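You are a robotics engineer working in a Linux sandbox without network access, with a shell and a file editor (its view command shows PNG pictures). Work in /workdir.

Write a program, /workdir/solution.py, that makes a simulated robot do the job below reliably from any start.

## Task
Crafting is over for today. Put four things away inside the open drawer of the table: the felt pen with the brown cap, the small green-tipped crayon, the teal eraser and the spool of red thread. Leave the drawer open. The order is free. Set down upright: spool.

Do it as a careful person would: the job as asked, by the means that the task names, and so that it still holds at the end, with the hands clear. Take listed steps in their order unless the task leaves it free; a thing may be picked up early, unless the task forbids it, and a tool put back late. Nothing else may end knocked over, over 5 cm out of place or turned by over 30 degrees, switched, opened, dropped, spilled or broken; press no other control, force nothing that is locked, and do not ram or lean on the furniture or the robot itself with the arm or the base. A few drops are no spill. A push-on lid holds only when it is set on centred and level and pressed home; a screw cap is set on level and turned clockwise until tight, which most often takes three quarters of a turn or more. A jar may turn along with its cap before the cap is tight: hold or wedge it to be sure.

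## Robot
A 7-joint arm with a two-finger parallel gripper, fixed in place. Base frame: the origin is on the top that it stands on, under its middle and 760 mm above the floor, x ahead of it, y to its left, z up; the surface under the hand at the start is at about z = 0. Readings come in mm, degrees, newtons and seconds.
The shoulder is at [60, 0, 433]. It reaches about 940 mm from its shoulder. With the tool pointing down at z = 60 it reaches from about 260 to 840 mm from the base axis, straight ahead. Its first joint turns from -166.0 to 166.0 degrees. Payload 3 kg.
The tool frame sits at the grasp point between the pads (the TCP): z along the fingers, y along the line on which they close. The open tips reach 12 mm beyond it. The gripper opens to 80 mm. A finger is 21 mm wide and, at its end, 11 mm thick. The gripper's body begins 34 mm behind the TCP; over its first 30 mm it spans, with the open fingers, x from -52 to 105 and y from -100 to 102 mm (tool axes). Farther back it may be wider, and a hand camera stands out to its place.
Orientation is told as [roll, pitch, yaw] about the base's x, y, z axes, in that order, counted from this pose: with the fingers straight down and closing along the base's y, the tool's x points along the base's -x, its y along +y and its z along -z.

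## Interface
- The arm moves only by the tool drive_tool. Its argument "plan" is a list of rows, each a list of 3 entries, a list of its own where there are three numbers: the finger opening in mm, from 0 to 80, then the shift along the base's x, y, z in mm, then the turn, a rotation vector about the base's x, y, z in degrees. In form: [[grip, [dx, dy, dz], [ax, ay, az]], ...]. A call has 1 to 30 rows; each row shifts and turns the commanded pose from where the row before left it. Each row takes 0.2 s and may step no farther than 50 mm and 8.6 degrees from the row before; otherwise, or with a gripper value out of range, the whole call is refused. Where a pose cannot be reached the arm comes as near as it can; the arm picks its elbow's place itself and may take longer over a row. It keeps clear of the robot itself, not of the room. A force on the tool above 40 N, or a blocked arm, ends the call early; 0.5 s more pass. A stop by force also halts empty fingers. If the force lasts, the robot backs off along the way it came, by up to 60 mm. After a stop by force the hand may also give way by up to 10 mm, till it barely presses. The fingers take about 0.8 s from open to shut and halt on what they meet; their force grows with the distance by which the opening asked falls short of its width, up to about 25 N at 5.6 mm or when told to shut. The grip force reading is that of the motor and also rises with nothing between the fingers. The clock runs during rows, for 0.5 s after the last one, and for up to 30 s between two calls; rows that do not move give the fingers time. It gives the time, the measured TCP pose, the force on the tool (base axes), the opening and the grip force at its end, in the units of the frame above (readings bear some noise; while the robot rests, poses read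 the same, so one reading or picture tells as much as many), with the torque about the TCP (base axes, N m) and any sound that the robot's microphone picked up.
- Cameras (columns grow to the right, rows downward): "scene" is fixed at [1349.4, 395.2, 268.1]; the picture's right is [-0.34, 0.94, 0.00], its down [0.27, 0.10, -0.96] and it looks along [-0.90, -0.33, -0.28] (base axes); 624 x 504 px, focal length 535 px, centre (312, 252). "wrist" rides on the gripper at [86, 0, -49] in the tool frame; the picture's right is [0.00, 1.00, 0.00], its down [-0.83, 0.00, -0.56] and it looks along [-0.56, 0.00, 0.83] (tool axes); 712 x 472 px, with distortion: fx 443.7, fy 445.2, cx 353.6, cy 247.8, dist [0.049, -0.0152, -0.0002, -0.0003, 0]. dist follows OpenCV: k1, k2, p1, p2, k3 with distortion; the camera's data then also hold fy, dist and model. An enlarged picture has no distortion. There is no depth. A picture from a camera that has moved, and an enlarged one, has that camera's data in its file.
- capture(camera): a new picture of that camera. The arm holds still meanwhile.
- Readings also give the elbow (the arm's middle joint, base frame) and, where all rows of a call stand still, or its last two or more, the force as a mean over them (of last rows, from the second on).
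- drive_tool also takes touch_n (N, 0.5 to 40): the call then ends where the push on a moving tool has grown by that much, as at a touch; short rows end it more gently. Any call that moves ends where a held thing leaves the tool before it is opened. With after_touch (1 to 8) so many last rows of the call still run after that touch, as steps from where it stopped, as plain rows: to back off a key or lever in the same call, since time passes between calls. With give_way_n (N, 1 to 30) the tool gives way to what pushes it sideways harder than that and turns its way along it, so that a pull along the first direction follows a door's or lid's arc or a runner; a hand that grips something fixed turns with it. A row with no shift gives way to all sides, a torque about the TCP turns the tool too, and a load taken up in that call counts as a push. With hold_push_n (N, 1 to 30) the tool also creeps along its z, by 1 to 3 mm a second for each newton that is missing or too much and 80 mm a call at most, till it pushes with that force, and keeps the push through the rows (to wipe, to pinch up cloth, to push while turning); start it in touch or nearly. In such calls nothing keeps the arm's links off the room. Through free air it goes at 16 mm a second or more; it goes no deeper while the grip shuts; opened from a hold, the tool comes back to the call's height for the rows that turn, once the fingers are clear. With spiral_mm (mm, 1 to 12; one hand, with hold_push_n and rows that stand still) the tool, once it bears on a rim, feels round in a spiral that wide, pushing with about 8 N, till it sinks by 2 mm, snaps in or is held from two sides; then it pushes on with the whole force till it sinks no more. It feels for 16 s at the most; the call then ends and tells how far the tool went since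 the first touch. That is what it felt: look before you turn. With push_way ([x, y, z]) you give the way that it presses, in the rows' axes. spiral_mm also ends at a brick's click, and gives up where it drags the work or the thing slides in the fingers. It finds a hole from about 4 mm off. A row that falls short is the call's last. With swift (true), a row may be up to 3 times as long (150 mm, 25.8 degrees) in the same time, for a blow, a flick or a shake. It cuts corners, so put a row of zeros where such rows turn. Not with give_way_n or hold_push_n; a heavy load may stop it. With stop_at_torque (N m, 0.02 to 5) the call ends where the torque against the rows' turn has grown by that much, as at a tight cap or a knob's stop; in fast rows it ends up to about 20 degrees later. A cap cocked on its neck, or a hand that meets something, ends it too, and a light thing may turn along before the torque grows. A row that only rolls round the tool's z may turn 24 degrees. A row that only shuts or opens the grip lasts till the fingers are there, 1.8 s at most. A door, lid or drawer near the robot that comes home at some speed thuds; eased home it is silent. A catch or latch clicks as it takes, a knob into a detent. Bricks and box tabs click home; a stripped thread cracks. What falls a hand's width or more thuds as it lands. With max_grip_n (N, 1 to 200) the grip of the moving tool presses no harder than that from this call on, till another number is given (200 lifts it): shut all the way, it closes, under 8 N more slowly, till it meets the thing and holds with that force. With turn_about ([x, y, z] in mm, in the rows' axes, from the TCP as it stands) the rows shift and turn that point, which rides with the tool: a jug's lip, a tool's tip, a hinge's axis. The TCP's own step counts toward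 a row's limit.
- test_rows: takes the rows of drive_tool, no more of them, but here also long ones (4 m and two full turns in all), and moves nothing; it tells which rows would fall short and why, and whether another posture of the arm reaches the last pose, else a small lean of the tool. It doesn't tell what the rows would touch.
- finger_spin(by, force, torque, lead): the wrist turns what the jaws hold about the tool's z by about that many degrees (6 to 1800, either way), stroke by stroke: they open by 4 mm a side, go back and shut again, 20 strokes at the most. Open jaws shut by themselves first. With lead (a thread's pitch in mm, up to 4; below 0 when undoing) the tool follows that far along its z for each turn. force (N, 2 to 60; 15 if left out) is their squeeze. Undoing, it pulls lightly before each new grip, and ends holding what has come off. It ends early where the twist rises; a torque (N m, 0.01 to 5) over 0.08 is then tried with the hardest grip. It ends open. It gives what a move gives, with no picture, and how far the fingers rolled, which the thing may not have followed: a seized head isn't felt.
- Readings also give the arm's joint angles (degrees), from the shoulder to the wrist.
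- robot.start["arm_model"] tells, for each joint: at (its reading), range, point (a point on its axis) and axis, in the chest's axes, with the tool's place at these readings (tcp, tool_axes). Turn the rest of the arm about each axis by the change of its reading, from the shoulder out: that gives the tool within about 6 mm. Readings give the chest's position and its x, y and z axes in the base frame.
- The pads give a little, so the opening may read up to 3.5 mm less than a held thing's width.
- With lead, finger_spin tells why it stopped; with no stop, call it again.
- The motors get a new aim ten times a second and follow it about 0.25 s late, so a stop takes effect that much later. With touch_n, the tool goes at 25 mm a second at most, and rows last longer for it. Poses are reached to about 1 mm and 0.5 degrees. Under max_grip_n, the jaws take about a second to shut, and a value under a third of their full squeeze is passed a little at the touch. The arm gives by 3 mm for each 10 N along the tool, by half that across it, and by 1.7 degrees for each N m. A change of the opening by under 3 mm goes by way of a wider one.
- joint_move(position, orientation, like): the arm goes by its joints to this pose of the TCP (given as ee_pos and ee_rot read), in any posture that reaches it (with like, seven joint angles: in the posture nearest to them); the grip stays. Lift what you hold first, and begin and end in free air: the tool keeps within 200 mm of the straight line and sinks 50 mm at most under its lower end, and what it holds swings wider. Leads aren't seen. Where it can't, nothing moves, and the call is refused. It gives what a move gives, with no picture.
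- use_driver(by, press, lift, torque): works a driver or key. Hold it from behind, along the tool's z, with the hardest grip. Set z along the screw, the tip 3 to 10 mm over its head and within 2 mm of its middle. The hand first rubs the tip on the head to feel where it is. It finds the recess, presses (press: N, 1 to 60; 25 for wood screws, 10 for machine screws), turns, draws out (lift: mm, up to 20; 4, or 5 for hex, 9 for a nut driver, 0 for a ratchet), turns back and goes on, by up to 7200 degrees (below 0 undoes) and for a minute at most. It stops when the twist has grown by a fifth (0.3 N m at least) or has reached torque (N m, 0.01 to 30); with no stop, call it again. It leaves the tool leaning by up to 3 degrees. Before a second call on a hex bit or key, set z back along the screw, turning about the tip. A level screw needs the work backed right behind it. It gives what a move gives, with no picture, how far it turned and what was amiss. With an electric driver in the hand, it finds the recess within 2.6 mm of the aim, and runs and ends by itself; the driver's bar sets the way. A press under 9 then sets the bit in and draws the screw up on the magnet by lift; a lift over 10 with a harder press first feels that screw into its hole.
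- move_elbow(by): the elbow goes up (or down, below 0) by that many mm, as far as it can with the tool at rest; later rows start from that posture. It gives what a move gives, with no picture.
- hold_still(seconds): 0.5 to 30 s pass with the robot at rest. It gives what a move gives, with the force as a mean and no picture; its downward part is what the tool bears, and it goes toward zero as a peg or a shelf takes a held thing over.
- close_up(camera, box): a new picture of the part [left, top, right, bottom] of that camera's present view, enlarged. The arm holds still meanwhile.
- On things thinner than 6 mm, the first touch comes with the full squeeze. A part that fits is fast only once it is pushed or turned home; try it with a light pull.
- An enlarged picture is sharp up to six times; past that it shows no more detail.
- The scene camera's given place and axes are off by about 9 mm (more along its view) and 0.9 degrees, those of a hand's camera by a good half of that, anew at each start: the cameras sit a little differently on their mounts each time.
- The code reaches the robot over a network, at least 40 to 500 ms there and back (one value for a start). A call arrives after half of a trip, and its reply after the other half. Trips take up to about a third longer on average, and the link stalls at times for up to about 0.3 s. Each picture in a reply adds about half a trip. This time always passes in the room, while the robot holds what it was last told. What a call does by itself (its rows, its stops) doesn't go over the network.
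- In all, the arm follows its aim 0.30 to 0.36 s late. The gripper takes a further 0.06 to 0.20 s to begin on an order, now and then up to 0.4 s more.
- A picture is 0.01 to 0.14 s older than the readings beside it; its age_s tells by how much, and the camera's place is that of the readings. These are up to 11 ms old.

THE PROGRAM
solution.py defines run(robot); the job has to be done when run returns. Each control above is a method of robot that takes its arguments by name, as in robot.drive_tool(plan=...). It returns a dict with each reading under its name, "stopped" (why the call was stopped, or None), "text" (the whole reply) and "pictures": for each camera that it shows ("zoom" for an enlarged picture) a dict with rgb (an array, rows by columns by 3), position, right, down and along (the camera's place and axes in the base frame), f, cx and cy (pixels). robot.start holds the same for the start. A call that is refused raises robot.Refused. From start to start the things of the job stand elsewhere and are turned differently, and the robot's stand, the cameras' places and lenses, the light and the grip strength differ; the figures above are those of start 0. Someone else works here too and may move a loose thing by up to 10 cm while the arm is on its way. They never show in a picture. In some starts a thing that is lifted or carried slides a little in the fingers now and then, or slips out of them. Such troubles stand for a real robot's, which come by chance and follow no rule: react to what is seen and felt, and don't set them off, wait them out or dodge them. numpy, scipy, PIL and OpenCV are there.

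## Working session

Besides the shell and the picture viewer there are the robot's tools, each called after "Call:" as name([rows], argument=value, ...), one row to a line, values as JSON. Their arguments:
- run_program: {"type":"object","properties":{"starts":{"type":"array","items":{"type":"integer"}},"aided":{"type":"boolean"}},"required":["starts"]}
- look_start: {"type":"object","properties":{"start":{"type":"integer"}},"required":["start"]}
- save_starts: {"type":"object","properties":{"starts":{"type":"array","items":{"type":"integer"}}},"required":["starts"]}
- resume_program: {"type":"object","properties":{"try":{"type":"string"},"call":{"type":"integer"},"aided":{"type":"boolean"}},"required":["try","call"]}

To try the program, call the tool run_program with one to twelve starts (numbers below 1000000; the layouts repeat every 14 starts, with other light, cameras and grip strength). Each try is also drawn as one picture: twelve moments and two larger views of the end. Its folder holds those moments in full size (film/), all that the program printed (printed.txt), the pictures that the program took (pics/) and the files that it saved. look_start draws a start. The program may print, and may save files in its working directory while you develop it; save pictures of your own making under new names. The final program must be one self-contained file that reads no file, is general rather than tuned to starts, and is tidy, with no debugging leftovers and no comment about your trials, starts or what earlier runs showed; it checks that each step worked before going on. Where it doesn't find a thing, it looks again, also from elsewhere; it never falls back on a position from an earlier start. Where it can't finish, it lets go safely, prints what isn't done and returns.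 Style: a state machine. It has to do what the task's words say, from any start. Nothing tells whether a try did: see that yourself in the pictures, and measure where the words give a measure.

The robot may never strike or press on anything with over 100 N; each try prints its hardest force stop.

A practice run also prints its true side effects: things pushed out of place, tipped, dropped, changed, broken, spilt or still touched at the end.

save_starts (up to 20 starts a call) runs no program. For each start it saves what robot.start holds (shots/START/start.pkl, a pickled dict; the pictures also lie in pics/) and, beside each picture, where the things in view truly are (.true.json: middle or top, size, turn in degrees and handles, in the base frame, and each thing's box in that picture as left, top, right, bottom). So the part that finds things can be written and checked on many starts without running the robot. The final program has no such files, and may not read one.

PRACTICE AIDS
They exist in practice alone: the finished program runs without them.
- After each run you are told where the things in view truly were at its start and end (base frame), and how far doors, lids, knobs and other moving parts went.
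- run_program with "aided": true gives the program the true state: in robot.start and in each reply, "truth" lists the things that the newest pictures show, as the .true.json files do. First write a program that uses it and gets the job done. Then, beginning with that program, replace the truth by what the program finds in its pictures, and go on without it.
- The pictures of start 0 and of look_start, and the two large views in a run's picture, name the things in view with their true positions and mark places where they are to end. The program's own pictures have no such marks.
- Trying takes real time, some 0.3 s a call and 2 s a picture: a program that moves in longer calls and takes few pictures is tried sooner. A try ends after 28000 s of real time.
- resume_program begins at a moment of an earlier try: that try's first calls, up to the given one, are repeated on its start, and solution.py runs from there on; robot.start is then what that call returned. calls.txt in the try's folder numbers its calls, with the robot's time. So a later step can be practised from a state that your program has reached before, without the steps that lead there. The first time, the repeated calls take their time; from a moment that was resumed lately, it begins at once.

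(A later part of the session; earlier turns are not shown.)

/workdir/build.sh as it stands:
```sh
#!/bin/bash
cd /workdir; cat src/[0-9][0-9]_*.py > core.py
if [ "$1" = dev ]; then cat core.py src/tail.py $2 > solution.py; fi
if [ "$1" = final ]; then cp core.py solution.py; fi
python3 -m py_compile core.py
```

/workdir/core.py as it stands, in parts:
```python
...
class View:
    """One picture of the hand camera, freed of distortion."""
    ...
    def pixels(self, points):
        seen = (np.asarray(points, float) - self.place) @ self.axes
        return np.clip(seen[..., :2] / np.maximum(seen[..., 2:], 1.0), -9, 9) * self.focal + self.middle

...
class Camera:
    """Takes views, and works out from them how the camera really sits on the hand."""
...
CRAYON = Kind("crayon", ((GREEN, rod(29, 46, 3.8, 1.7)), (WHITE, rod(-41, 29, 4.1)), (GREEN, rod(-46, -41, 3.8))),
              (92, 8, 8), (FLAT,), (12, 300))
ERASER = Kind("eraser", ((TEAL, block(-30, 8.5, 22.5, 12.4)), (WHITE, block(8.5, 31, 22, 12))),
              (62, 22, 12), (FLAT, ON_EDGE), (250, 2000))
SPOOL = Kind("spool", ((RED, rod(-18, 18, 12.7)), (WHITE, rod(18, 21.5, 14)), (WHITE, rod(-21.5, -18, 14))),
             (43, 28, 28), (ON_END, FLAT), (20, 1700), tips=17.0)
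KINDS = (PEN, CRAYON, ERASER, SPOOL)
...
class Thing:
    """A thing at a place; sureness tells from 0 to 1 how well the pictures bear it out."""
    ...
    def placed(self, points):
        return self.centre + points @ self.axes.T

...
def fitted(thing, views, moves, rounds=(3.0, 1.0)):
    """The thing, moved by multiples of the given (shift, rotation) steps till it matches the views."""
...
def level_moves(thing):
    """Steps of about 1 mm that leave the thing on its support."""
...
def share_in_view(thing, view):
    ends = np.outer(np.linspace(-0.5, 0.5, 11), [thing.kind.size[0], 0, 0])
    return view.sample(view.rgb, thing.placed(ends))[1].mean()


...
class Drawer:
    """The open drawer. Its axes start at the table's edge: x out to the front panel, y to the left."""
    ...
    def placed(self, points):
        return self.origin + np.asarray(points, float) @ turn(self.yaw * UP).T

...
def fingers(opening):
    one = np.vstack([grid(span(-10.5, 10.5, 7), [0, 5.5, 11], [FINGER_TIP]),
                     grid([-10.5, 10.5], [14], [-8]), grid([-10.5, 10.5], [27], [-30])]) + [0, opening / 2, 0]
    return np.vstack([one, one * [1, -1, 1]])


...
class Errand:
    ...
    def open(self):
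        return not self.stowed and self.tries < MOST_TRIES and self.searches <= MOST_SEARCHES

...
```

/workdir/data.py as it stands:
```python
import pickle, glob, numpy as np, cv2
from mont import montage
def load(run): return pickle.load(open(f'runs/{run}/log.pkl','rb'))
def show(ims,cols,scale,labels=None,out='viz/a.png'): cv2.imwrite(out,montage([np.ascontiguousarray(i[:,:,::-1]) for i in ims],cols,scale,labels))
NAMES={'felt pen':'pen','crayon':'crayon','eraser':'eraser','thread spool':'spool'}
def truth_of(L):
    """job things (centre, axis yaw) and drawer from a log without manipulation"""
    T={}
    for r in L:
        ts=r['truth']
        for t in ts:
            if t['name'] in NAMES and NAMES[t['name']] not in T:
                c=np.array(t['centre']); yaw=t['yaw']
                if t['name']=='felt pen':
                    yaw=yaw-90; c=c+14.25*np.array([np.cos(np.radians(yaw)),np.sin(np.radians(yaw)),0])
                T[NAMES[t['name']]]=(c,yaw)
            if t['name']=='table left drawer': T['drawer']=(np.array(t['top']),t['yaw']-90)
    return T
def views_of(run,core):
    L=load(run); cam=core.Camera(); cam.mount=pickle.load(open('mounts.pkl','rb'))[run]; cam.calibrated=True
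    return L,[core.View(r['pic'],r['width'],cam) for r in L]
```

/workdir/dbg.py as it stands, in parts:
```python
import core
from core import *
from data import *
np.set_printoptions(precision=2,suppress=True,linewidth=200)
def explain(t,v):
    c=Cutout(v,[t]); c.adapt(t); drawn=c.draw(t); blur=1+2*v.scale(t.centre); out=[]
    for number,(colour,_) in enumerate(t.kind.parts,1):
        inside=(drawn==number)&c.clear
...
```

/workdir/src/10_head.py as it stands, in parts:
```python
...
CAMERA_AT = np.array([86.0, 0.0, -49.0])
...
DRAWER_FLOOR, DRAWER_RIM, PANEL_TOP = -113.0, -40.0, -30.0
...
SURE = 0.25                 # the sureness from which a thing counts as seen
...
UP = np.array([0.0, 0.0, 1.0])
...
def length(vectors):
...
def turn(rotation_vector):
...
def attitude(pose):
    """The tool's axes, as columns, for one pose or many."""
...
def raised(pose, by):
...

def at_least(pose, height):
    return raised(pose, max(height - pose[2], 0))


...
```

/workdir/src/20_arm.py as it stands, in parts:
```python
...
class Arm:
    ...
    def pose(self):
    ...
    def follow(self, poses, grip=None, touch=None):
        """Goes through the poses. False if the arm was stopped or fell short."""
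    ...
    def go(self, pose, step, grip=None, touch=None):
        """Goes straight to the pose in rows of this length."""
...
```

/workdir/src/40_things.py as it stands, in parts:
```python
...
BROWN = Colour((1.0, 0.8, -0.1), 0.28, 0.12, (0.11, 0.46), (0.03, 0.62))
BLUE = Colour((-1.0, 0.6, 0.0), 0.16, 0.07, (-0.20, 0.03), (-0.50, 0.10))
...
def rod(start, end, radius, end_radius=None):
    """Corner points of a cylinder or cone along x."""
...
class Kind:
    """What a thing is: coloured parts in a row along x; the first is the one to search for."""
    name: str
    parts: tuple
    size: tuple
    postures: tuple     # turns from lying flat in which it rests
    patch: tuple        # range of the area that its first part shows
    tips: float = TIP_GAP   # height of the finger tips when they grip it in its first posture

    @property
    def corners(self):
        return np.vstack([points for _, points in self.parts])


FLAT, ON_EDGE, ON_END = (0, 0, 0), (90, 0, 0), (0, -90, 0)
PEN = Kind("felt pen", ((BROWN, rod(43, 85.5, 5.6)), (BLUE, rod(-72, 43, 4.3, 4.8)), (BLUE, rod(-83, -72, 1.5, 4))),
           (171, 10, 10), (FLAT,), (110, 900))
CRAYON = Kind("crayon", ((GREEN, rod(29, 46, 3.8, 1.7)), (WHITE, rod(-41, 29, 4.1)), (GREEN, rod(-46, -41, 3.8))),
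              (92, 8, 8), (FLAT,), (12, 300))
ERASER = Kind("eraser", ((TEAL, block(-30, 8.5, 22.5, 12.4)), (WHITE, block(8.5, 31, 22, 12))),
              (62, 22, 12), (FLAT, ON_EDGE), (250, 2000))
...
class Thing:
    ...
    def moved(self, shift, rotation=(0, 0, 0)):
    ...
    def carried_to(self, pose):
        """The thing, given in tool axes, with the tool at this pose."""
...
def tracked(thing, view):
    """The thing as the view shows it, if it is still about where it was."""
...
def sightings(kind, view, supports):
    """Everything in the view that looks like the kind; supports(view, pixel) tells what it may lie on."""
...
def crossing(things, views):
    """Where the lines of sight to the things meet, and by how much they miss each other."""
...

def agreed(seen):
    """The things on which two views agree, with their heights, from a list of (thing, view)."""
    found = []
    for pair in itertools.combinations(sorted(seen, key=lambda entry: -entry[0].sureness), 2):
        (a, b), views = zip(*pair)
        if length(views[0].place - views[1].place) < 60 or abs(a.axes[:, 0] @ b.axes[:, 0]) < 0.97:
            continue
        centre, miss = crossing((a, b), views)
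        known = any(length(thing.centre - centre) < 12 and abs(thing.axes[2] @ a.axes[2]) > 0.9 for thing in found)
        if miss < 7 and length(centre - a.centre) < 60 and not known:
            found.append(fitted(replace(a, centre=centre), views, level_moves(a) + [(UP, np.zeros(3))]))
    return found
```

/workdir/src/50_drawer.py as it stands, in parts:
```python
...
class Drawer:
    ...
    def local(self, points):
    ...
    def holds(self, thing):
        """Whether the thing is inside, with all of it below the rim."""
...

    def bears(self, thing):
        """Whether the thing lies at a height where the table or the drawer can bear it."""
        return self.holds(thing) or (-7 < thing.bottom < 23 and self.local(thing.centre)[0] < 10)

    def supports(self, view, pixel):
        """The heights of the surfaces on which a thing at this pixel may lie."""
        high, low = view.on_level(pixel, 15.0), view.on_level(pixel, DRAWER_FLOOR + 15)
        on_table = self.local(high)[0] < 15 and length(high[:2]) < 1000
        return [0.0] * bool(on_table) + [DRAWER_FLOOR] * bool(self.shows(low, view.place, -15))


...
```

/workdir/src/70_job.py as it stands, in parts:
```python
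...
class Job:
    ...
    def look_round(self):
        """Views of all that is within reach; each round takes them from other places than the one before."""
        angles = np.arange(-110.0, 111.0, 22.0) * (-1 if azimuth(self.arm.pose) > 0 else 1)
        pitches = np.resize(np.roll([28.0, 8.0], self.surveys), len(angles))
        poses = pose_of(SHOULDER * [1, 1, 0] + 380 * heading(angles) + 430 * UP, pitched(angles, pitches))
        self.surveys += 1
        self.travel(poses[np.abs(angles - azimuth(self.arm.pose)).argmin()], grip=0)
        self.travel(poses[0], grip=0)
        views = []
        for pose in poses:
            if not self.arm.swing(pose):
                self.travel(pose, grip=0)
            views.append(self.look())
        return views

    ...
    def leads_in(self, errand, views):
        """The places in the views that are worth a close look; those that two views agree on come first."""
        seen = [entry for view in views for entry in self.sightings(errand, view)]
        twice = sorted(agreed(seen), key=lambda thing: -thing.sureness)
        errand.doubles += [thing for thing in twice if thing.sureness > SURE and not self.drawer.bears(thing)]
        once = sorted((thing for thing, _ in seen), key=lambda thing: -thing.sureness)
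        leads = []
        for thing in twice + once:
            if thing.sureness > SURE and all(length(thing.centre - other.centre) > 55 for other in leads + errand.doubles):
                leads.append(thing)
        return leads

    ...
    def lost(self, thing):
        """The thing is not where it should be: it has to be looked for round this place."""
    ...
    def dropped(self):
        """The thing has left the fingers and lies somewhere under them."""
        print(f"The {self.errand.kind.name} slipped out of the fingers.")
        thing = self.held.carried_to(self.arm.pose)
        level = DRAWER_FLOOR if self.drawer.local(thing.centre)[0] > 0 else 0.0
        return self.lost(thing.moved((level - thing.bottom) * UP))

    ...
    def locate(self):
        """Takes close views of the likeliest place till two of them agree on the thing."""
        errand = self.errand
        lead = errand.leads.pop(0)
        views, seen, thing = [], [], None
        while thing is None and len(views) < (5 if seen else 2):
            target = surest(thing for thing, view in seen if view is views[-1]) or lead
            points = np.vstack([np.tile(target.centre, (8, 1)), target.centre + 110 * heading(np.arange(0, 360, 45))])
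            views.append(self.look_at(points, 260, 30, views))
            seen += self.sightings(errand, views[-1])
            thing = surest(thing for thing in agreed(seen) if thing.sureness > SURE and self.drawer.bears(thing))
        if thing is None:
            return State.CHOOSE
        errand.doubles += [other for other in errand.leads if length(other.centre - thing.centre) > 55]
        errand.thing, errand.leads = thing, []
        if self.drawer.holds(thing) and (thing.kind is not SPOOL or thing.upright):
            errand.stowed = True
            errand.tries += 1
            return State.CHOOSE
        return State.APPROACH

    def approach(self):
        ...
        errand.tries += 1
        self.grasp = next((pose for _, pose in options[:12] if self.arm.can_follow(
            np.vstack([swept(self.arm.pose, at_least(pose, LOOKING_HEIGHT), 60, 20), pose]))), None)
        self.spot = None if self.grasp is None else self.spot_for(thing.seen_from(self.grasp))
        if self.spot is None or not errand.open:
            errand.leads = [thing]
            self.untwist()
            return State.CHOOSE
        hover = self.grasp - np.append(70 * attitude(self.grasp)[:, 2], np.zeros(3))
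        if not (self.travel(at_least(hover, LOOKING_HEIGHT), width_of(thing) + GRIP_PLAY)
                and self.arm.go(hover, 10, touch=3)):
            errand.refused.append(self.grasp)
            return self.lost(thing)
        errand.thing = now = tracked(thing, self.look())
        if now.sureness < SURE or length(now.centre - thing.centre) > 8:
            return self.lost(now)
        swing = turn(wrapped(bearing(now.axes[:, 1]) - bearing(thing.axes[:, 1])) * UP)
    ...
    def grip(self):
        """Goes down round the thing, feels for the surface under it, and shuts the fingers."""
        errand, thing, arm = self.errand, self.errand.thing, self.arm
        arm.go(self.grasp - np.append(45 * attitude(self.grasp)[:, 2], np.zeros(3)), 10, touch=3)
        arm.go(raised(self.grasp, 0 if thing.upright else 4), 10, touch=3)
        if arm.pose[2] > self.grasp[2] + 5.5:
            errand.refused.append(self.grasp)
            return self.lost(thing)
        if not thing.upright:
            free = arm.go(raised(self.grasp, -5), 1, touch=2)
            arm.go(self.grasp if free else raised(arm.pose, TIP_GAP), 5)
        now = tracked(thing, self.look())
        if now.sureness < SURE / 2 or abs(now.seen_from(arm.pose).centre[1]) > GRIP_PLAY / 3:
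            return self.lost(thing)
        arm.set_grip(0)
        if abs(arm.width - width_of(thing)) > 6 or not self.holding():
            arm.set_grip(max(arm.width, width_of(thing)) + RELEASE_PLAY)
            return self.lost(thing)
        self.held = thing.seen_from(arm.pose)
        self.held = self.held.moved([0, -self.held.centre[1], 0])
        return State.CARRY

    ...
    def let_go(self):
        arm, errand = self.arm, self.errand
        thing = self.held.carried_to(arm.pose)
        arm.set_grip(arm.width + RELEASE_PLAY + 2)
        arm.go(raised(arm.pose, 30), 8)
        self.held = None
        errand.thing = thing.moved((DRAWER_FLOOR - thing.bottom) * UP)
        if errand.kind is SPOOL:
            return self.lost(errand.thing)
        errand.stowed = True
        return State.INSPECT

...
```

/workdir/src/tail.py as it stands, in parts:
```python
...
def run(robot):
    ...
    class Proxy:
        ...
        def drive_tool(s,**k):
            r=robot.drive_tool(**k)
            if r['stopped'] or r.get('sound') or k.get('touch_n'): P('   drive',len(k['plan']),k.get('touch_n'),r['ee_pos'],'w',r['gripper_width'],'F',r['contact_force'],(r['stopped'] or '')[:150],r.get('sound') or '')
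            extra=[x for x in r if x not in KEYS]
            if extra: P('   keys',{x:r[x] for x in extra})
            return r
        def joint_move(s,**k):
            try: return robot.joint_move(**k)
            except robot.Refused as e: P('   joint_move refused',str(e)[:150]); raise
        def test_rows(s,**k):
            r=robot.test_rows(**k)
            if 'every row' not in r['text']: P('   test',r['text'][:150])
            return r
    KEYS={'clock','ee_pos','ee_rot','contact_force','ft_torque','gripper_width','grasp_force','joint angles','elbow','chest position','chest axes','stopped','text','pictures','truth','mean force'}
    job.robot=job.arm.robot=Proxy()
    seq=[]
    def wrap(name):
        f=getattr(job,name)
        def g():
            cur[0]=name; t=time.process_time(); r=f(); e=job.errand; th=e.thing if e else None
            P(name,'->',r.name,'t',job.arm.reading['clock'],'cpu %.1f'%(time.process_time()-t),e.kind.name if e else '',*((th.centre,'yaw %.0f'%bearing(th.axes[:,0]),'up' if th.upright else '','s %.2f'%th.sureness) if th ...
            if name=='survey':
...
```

```bash
cd /workdir && sed -i "s/KEYS={'clock'/KEYS={\"joints allow a turn about the tool's z of\",'clock'/; s/extra=\[x for x in r if x not in KEYS\]/extra=[x for x in r if x not in KEYS and not x.startswith('stopped')]/; s/(r\['stopped'\] or '')\[:150\]/(r['stopped'] or '').replace('the force on the tool changed by as much as was asked','TOUCH').split('; the comm')[0][:150]/" src/tail.py && cat >> dbg.py <<'E'
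def run_views(run):
    D=pickle.load(open(f'runs/{run}/log.pkl','rb')); cam=Camera(); cam.mount=D['mount']; cam.calibrated=True
    return D['log'],[View(r['pic'],r['width'],cam) for r in D['log']],Drawer(*D['drawer']) if D['drawer'] else None
BYNAME={k.name:k for k in KINDS}
def overlay(v,t,col=(255,0,255),im=None):
    im=v.rgb.copy() if im is None else im
    for _,pts in t.kind.parts: cv2.polylines(im,[cv2.convexHull(np.int32(v.pixels(t.placed(pts))*4))],True,col,1,cv2.LINE_AA,2)
    return im
E
python3 - <<'E'
from dbg import *
M=pickle.load(open('mounts.pkl','rb'))
for s in (0,7):
    L,V,d=run_views(f'010_start{s}'); print(M[f'007_start{s}'],V[0].camera.mount)
    print([r['pic'].get('age_s') for r in L[:13]])
    print([ (float(np.round(length(r['pic']['position']-(r['pose'][:3]+attitude(r['pose'])@CAMERA_AT)),1))) for r in L[:13]])
    cam=Camera(); cam.mount=M[f'007_start{s}']; cam.calibrated=True
    V=[View(r['pic'],r['width'],cam) for r in L[:13]]; T=truth_of(L[:13])
    for n,k in (('spool',SPOOL),('crayon',CRAYON),('eraser',ERASER)):
        t=Thing(k,T[n][0],turn(T[n][1]*UP)@turn(k.postures[0]))
        print(n,[(i,np.round(v.pixels(fitted(t,[v],level_moves(t),(6,2)).centre)-v.pixels(t.centre),1).tolist()) for i,v in enumerate(V) if share_in_view(t,v)==1])
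E
```

```text
[ 1.3   1.26 -1.82 -0.06  0.02  0.57] [ 1.78  1.38 -2.17 -0.08 -0.03  0.59]
[0.022, 0.043, 0.032, 0.017, 0.022, 0.037, 0.032, 0.034, 0.039, 0.034, 0.039, 0.018, 0.047]
[1.3, 0.8, 0.8, 1.0, 1.0, 0.6, 1.1, 1.0, 1.1, 0.4, 0.7, 1.3, 0.8]
spool [(3, [0.2, -0.4]), (4, [-0.3, -0.6]), (5, [0.0, 0.0]), (6, [-0.3, -0.8]), (11, [-1.2, -0.8])]
crayon [(4, [-0.3, 0.3]), (5, [0.3, 0.4]), (6, [-0.0, -0.6]), (11, [-0.4, -0.4])]
eraser [(4, [-0.5, -0.2]), (5, [0.1, -0.2]), (6, [-0.3, -0.9]), (7, [-0.1, -1.4])]
[ 4.53  0.33 -7.18  0.08  0.62 -0.21] [ 4.87  1.66 -8.05  0.13  0.59 -0.19]
[0.022, 0.029, 0.023, 0.04, 0.033, 0.024, 0.031, 0.031, 0.048, 0.018, 0.022, 0.035, 0.017]
[0.7, 1.0, 0.7, 1.0, 1.0, 0.6, 1.0, 0.9, 1.4, 0.9, 1.0, 0.5, 1.0]
spool [(2, [0.4, 1.7]), (3, [0.6, 0.9]), (4, [1.0, 0.8])]
crayon [(1, [0.6, 2.7]), (2, [1.1, 1.7]), (3, [1.3, 1.5]), (4, [1.9, 0.5])]
eraser []
```

```bash
cd /workdir && grep -v "^choose\|drive\|keys" runs/010_start7/trace.txt | cut -c1-170 | awk '/^inspect/{f=1} f' | awk '/^   pic/{l=l" "$2; p=$0; next} {print l; l=""; print}' | head -48; grep -v "^choose\|keys" runs/010_start0/trace.txt | cut -c1-170 | awk '/grasp \[463/{f=1} f' | head -20
```

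```text
inspect -> CHOOSE t 137.8 cpu 0.6 felt pen [ 326.   669.1 -106.8] yaw -75  s 0.59 w 0.0 j [ 90  54 -24  71  30  61  74]
 22 23 24 25 26 27 28 29 30 31 32
search -> CHOOSE t 165.1 cpu 6.0 crayon w 0.0 j [-106  -24   -3  142   -1   70    1]
 33 34 35 36 37 38 39 40 41 42 43
search -> CHOOSE t 193.5 cpu 4.3 crayon w 0.0 j [104 -10   5 128   0  90   0]
 44 45 46 47 48
locate -> CHOOSE t 221.6 cpu 2.6 crayon w 0.0 j [  62   25 -103  146   32   52  -22]
 49 50 51 52 53 54 55 56 57 58 59
search -> CHOOSE t 254.0 cpu 7.7 crayon w 0.0 j [107 -24   2 142   0  70   0]

search -> CHOOSE t 254.0 cpu 0.0 crayon w 0.0 j [107 -24   2 142   0  70   0]
 60 61
locate -> CHOOSE t 270.7 cpu 0.2 eraser [ 139.6 -190.8   11.2] yaw -152  s 0.39 w 0.0 j [ -25  -31  -77  166  -49   39 -115]
 62 63 64 65 66 67 68 69 70 71 72 73 74 75 76
search -> CHOOSE t 330.4 cpu 1.7 eraser [ 139.6 -190.8   11.2] yaw -152  s 0.39 w 0.0 j [-105  -11   -4  128    0   90    0]
 77 78
locate -> CHOOSE t 342.6 cpu 0.2 eraser [ 139.6 -190.8   11.2] yaw -152  s 0.39 w 0.0 j [ -83  -12   -6  169    4   29 -153]
 79 80 81 82 83 84 85 86 87 88 89 90 91 92 93
search -> CHOOSE t 396.9 cpu 1.6 eraser [ 139.6 -190.8   11.2] yaw -152  s 0.39 w 0.0 j [-106  -24   -3  142   -1   70    1]
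 94 95 96 97 98 99 100 101 102 103 104 105 106 107 108
search -> CHOOSE t 457.1 cpu 1.6 eraser [ 139.6 -190.8   11.2] yaw -152  s 0.39 w 0.0 j [-107  -11   -2  128    0   90    0]
 109 110
locate -> CHOOSE t 469.2 cpu 0.2 eraser [ 139.6 -190.8   11.2] yaw -152  s 0.39 w 0.0 j [ -82  -12   -6  169    4   28 -153]

search -> CHOOSE t 469.2 cpu 0.0 eraser [ 139.6 -190.8   11.2] yaw -152  s 0.39 w 0.0 j [ -82  -12   -6  169    4   28 -153]
 111 112 113
locate -> APPROACH t 480.4 cpu 1.7 spool [ 262.7 -572.8   31.6] yaw -140  s 0.81 w 0.0 j [-32  32 -32 121  30  34  18]

approach -> CHOOSE t 486.0 cpu 0.3 spool [ 262.7 -572.8   31.6] yaw -140  s 0.81 w 0.0 j [-67  -5   1 152   0  32  38]
 114 115
locate -> APPROACH t 491.5 cpu 1.0 spool [ 262.5 -572.7   30.9] yaw 41  s 0.82 w 0.0 j [-93  29  16 119 -15  32 -50]

approach -> CHOOSE t 496.5 cpu 0.3 spool [ 262.5 -572.7   30.9] yaw 41  s 0.82 w 0.0 j [-81  -5   5 152   1  32 -61]
 116 117 118
locate -> APPROACH t 508.6 cpu 1.9 spool [ 263.2 -573.4   30.5] yaw 42  s 0.82 w 0.0 j [-46  25 -18 127  16  28  26]

approach -> CHOOSE t 513.3 cpu 0.3 spool [ 263.2 -573.4   30.5] yaw 42  s 0.82 w 0.0 j [-64  -4  -1 152   0  32  38]
 119 120
locate -> APPROACH t 518.9 cpu 1.1 spool [ 262.6 -572.4   30.9] yaw 41  s 0.81 w 0.0 j [-93  29  17 119 -15  33 -50]

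approach -> CHOOSE t 523.9 cpu 0.3 spool [ 262.6 -572.4   30.9] yaw 41  s 0.81 w 0.0 j [-80  -5   4 152   1  32 -61]
 121 122 123
locate -> APPROACH t 536.0 cpu 1.9 spool [ 262.5 -573.2   31. ] yaw -138  s 0.82 w 0.0 j [-48  25 -17 127  15  28  27]

approach -> CHOOSE t 540.8 cpu 0.3 spool [ 262.5 -573.2   31. ] yaw -138  s 0.82 w 0.0 j [-66  -4   0 152   0  33  38]
 124 125
locate -> APPROACH t 546.5 cpu 1.2 spool [ 262.5 -572.9   31. ] yaw 41  s 0.82 w 0.0 j [-92  29  16 119 -14  32 -51]
  grasp [463.4 -12.8  11.6  62.6   0.   -0. ] spot [712.1 209.9 -99.8 -69.9   0.   -0. ] [ 88.7 -61.9 -99.8]
   drive 3 3 [463.8, -13.6, 56.1] w 39.9 F [1.1, 0.3, 0.6]  
   drive 5 3 [463.1, -12.0, 17.5] w 39.9 F [0.5, -0.5, 0.3]  
grip -> LOCATE t 272.2 cpu 0.0 eraser [463.4 -12.8   4.6] yaw -117  s 0.79 w 39.9 j [-50  51  32 134 -91  24   0]
   pic 60 [432.5 -64.8 170.8  60.1  -0.    0.1]
   pic 61 [495.6  39.5 172.8 149.9  -0.1   0.1]
locate -> APPROACH t 278.8 cpu 1.0 eraser [443.1  68.9   5.7] yaw -115  s 0.73 w 0.0 j [-71  41  67 142 -67  41 -98]
approach -> CHOOSE t 278.8 cpu 0.2 eraser [443.1  68.9   5.7] yaw -115  s 0.73 w 0.0 j [-71  41  67 142 -67  41 -98]
  grasp [463.4 -12.8  11.6  62.6   0.   -0. ] spot [712.1 209.9 -99.8 -69.9   0.   -0. ] [ 88.7 -61.9 -99.8]
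   pic 62 [573.8  10.9 188.  149.8   0.1   0.2]
   pic 63 [489.1 -12.4 187.9  60.2  -0.1   0. ]
locate -> APPROACH t 290.4 cpu 0.8 spool [520.5  40.5  22.3] yaw 0 up s 0.69 w 0.0 j [ 13  10 -13 150   6  19 -66]
   drive 3 3 [523.1, 40.9, 99.9] w 45.9 F [-0.1, -1.0, 0.1]  
   pic 64 [523.1  40.9  99.9  59.7  -0.1   0.1]
approach -> GRIP t 302.1 cpu 8.4 spool [520.5  41.   22.3] yaw 0 up s 0.70 w 45.9 j [ 14  29  -6 140  15  11 -66]
  grasp [520.5  41.   29.8  60.    0.   -0. ] spot [581.3 271.5 -84.   90.1   0.   -0. ] [150.6  68.8 -84. ]
   drive 3 3 [519.9, 40.9, 76.0] w 45.9 F [-0.6, -0.5, -0.6]  
   drive 5 3 [520.4, 40.9, 29.3] w 45.9 F [-0.1, 0.3, -0.9]  
   pic 65 [520.4  40.9  29.3  60.2  -0.1   0.2]
grip -> CARRY t 308.1 cpu 0.1 spool [520.5  41.   22.3] yaw 0 up s 0.70 w 27.0 j [  9  41  -1 134  15   3 -67]
```

```bash
cd /workdir && python3 - <<'E'
from dbg import *
L,V,d=run_views('010_start7'); ims=[];lab=[]
t=Thing(SPOOL,np.array([262.5,-572.7,30.9]),turn(41*UP))
for i in (114,115,117):
    v=V[i]; p=v.pixels(t.centre)
    for im in (v.rgb,overlay(v,t),np.dstack([np.uint8(v.edges*255)]*3)):
        ims.append(cv2.resize(cv2.getRectSubPix(im,(130,130),tuple(map(float,p))),None,fx=2,fy=2)); lab.append(i)
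for i in (44,45,60): ims.append(cv2.resize(V[i].rgb,(390,260))[:,65:325]); lab.append(i)
show(ims,6,1.0,lab)
E
```

```text
(no output)
```

View /workdir/viz/a.png

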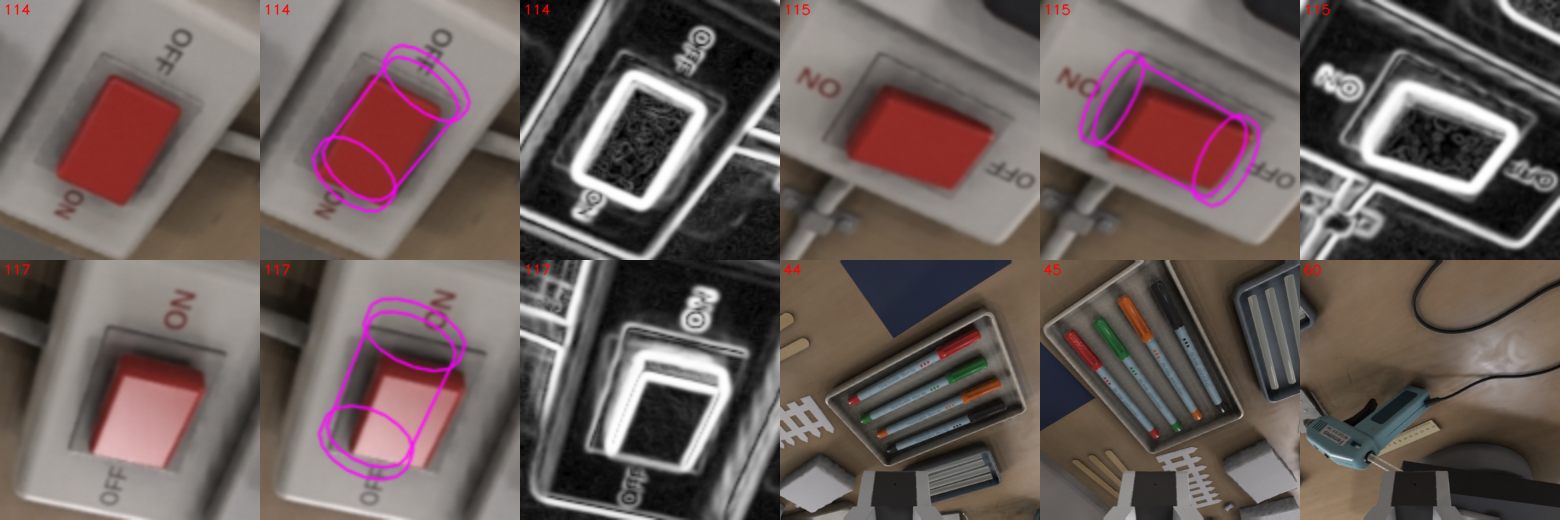

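```bash
cd /workdir && python3 - <<'E'
s=open('src/40_things.py').read()
a=s.index('def agreed(')
s=s[:a]+'''def agreed(seen):
    """The things, with their heights, on which two views from well apart agree; seen lists (thing, view)."""
    def apart(pair):
        a, b = ((thing.centre - view.place) / length(thing.centre - view.place) for thing, view in pair)
        return np.degrees(np.arccos(min(a @ b, 1.0)))

    found = []
    for pair in sorted(itertools.combinations(seen, 2), key=apart, reverse=True):
        (a, b), views = zip(*pair)
        if views[0] is views[1] or apart(pair) < 19 or abs(a.axes[:, 0] @ b.axes[:, 0]) < 0.97:
            continue
        centre, miss = crossing((a, b), views)
        known = any(length(thing.centre - centre) < 15 and abs(thing.axes[2] @ a.axes[2]) > 0.9 for thing in found)
        if miss < 7 and length(centre - a.centre) < 60 and not known:
            centre, _ = crossing([tracked(replace(a, centre=centre), view) for view in views], views)
            found.append(fitted(replace(a, centre=centre), views, level_moves(a), rounds=(1.0,)))
    return found
'''
s=s.replace('''    @property
    def upright(self):
        return abs(self.axes[2, 0]) > 0.75
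''','''    @property
    def upright(self):
        return abs(self.axes[2, 0]) > 0.75

    @property
    def toppled(self):
        return self.kind is SPOOL and not self.upright

    def resting_on(self, level):
        return self.moved((level - self.bottom) * UP)
''')
open('src/40_things.py','w').write(s)
s=open('src/50_drawer.py').read()
a=s.index('    def bears('); b=s.index('    def supports(')
s=s[:a]+'''    def bears(self, thing, doubt=0.0):
        """Whether the thing lies in the drawer, on the table, or on something flat like a board."""
        highest = 6 if thing.toppled else 21
        return self.holds(thing) or (-6 - doubt < thing.bottom < highest + doubt and self.local(thing.centre)[0] < 10)

'''+s[b:]
open('src/50_drawer.py','w').write(s)
s=open('src/70_job.py').read()
s=s.replace("np.roll([28.0, 8.0], self.surveys)","np.roll([0.0, 22.0], self.surveys)")
s=s.replace('''        twice = sorted(agreed(seen), key=lambda thing: -thing.sureness)
        errand.doubles += [thing for thing in twice if thing.sureness > SURE and not self.drawer.bears(thing)]
        once = sorted((thing for thing, _ in seen), key=lambda thing: -thing.sureness)
        leads = []
        for thing in twice + once:
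''','''        twice = agreed(seen)
        errand.doubles += [thing for thing in twice if thing.sureness > SURE and not self.drawer.bears(thing, doubt=12)]
        leads = []
        for thing in sorted(twice + [thing for thing, _ in seen],
                            key=lambda thing: thing.toppled - (thing in twice) / 3 - thing.sureness):
''')
s=s.replace('''        errand.thing, errand.leads = thing, []
        if self.drawer.holds(thing) and (thing.kind is not SPOOL or thing.upright):
''','''        level = next((level for level in (0.0, DRAWER_FLOOR) if abs(thing.bottom - level) < 4), thing.bottom)
        errand.thing, errand.leads = thing.resting_on(level), []
        if self.drawer.holds(thing) and not thing.toppled:
''')
s=s.replace("return self.lost(thing.moved((level - thing.bottom) * UP))","return self.lost(thing.resting_on(level))")
s=s.replace("errand.thing = thing.moved((DRAWER_FLOOR - thing.bottom) * UP)","errand.thing = thing.resting_on(DRAWER_FLOOR)")
s=s.replace('''        arm.go(self.grasp - np.append(45 * attitude(self.grasp)[:, 2], np.zeros(3)), 10, touch=3)
        arm.go(raised(self.grasp, 0 if thing.upright else 4), 10, touch=3)
        if arm.pose[2] > self.grasp[2] + 5.5:
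            errand.refused.append(self.grasp)
            return self.lost(thing)
        if not thing.upright:
            free = arm.go(raised(self.grasp, -5), 1, touch=2)
''','''        way = [withdrawn(self.grasp, 50), raised(self.grasp, 0 if thing.upright else 5)]
        if not arm.follow(way, touch=3):
            errand.refused.append(self.grasp)
            return self.lost(thing)
        if not thing.upright:
            free = arm.go(raised(self.grasp, -5), 1, touch=2)
''')
s=s.replace("hover = self.grasp - np.append(70 * attitude(self.grasp)[:, 2], np.zeros(3))","hover = withdrawn(self.grasp, 70)")
open('src/70_job.py','w').write(s)
s=open('src/10_head.py').read()
s=s.replace('''def at_least(''','''def withdrawn(pose, by):
    """The pose, moved back along the fingers."""
    return pose - np.append(by * attitude(pose)[:, 2], np.zeros(3))


def at_least(''')
open('src/10_head.py','w').write(s)
E
./build.sh dev; python3 - <<'E'
from dbg import *
for run,idx in (('010_start7',range(13,20)),('010_start0',range(13,21))):
    L,V,d=run_views(run)
    for i in idx:
        r=L[i]; t=Thing(PEN,*r['thing'])
        if r['tag'] in('locate','approach','grip'):
            t=tracked(t,V[i]); print(i,r['tag'],'%.2f'%t.sureness,explain(t,V[i]))
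L,V,d=run_views('010_start7')
for ids in ((114,115),(116,117,118),(0,1,2,3,4,5,6,7,8,9,10)):
    for t in agreed([(t,V[i]) for i in ids for t in sightings(SPOOL,V[i],d.supports)]): print(ids,t.centre,t.upright,round(t.sureness,2),round(t.bottom))
L,V,d=run_views('010_start0')
ims=[];lab=[]
for i,r in enumerate(L):
    if r['tag'] in ('grip','carry','set_down','approach') and r['kind']!='crayon':
        k=BYNAME[r['kind']]; t=Thing(k,*r['held']).carried_to(r['pose']) if r['held'] else Thing(k,*r['thing'])
        ims.append(overlay(V[i],t)); lab.append(f"{i} {r['tag']}")
show(ims,4,0.55,lab)
E
```

```text
13 locate 0.59 lvl 0.30 in 0.81 spill 0.18 tint 0.22 warm 0.25 br 4.2 ok | lvl 0.19 in 0.83 spill 0.09 tint -0.07 warm -0.18 br 5.0 ok | lvl 0.19 in 0.63 spill 0.06 tint -0.07 warm -0.15 br 4.9 ok
14 locate 0.35 lvl 0.30 in 0.85 spill 0.15 tint 0.26 warm 0.29 br 4.1 ok | lvl 0.19 in 0.79 spill 0.07 tint -0.07 warm -0.18 br 4.9 ok | lvl 0.19 in 0.38 spill 0.05 tint -0.03 warm -0.09 br 4.9 ok
15 approach 0.32 lvl 0.31 in 0.87 spill 0.12 tint 0.28 warm 0.32 br 4.4 ok | lvl 0.19 in 0.76 spill 0.06 tint -0.07 warm -0.18 br 5.0 ok | lvl 0.19 in 0.36 spill 0.05 tint -0.03 warm -0.09 br 5.1 ok
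16 grip 0.40 lvl 0.29 in 0.88 spill 0.08 tint 0.27 warm 0.31 br 4.1 ok | lvl 0.20 in 0.81 spill 0.41 tint -0.07 warm -0.18 br 4.7 ok | -
13 locate 0.53 lvl 0.29 in 0.85 spill 0.21 tint 0.24 warm 0.24 br 4.2 ok | lvl 0.18 in 0.84 spill 0.10 tint -0.06 warm -0.19 br 5.1 ok | lvl 0.18 in 0.57 spill 0.05 tint -0.06 warm -0.18 br 4.9 ok
14 locate 0.58 lvl 0.29 in 0.79 spill 0.21 tint 0.26 warm 0.26 br 4.5 ok | lvl 0.18 in 0.84 spill 0.10 tint -0.06 warm -0.19 br 5.2 ok | lvl 0.18 in 0.70 spill 0.06 tint -0.06 warm -0.18 br 5.3 ok
15 approach 0.42 lvl 0.29 in 0.85 spill 0.15 tint 0.29 warm 0.29 br 4.2 ok | lvl 0.17 in 0.75 spill 0.07 tint -0.06 warm -0.19 br 4.9 ok | lvl 0.17 in 0.45 spill 0.04 tint -0.03 warm -0.14 br 5.1 ok
16 grip 0.26 lvl 0.26 in 0.80 spill 0.11 tint 0.28 warm 0.28 br 4.2 ok | lvl 0.18 in 0.78 spill 0.18 tint -0.06 warm -0.20 br 4.8 ok | -
(114, 115) [ 262.35 -572.53   30.93] False 0.82 17
(116, 117, 118) [ 263.73 -573.66   29.12] False 0.82 15
(0, 1, 2, 3, 4, 5, 6, 7, 8, 9, 10) [ 480.06 -332.24   35.76] True 0.29 14
(0, 1, 2, 3, 4, 5, 6, 7, 8, 9, 10) [ 396.17 -424.73   24.92] True 0.41 3
(0, 1, 2, 3, 4, 5, 6, 7, 8, 9, 10) [ 263.63 -573.17   29.76] False 0.76 16
(0, 1, 2, 3, 4, 5, 6, 7, 8, 9, 10) [510.17 405.01  20.67] True 0.62 -1
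(0, 1, 2, 3, 4, 5, 6, 7, 8, 9, 10) [ 260.84 -563.74   57.58] True 0.67 36
(0, 1, 2, 3, 4, 5, 6, 7, 8, 9, 10) [ 746.03 -198.41   17.05] True 0.18 -4
```

View /workdir/viz/a.png

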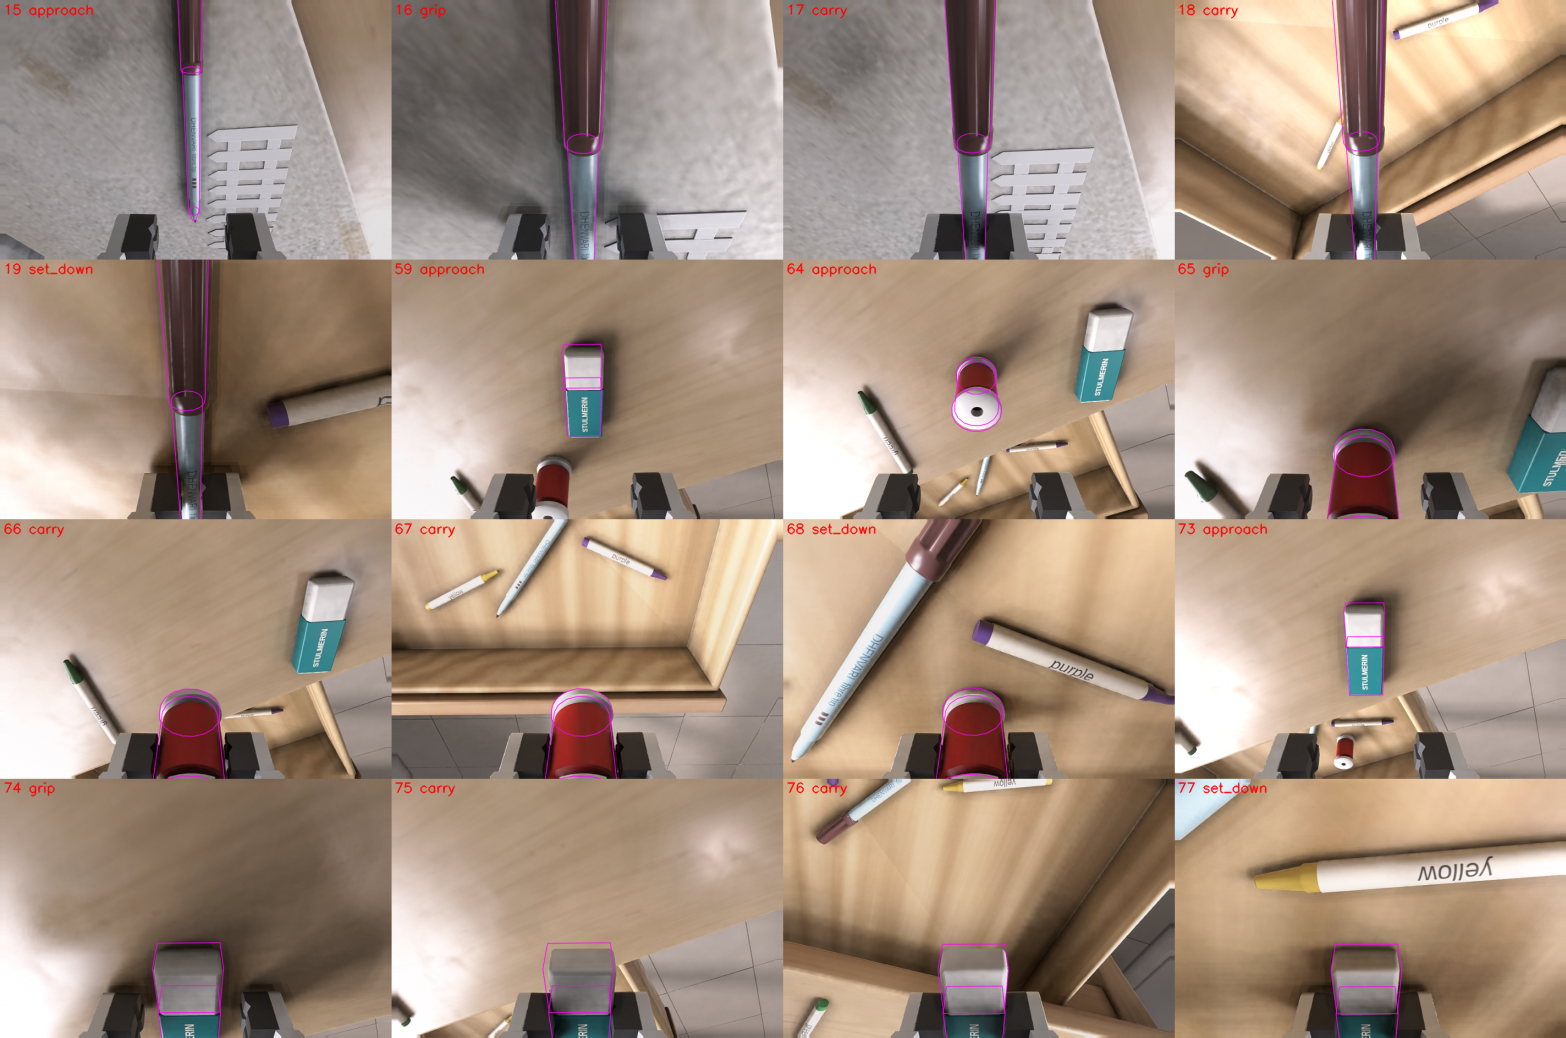

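```bash
cd /workdir && python3 - <<'E'
s=open('src/40_things.py').read()
s=s.replace('''PEN = Kind("felt pen", ((BROWN, rod(43, 85.5, 5.6)), (BLUE, rod(-72, 43, 4.3, 4.8)), (BLUE, rod(-83, -72, 1.5, 4))),
''','''PEN = Kind("felt pen", ((BROWN, rod(43, 85.5, 5.4)), (BLUE, np.vstack([rod(-83, -71, 1.2, 4.2), rod(0, 43, 4.6)]))),
''')
open('src/40_things.py','w').write(s)
E
./build.sh dev; cat > tr.sh <<'E'
#!/bin/bash
# compact trace: tr.sh run [from] [n]
grep -v "^choose\|^   pic" runs/$1/trace.txt | awk '!/^   drive/ || /TOUCH|stopped|thud|click/' | sed -e 's/  */ /g' -e 's/ j \[.*//' -e 's/cpu [0-9.]* //' -e 's/stopped in row//' | cut -c1-190 | tail -n +${2:-1} | head -n ${3:-200}
E
chmod +x tr.sh
```

```text
(no output)
```

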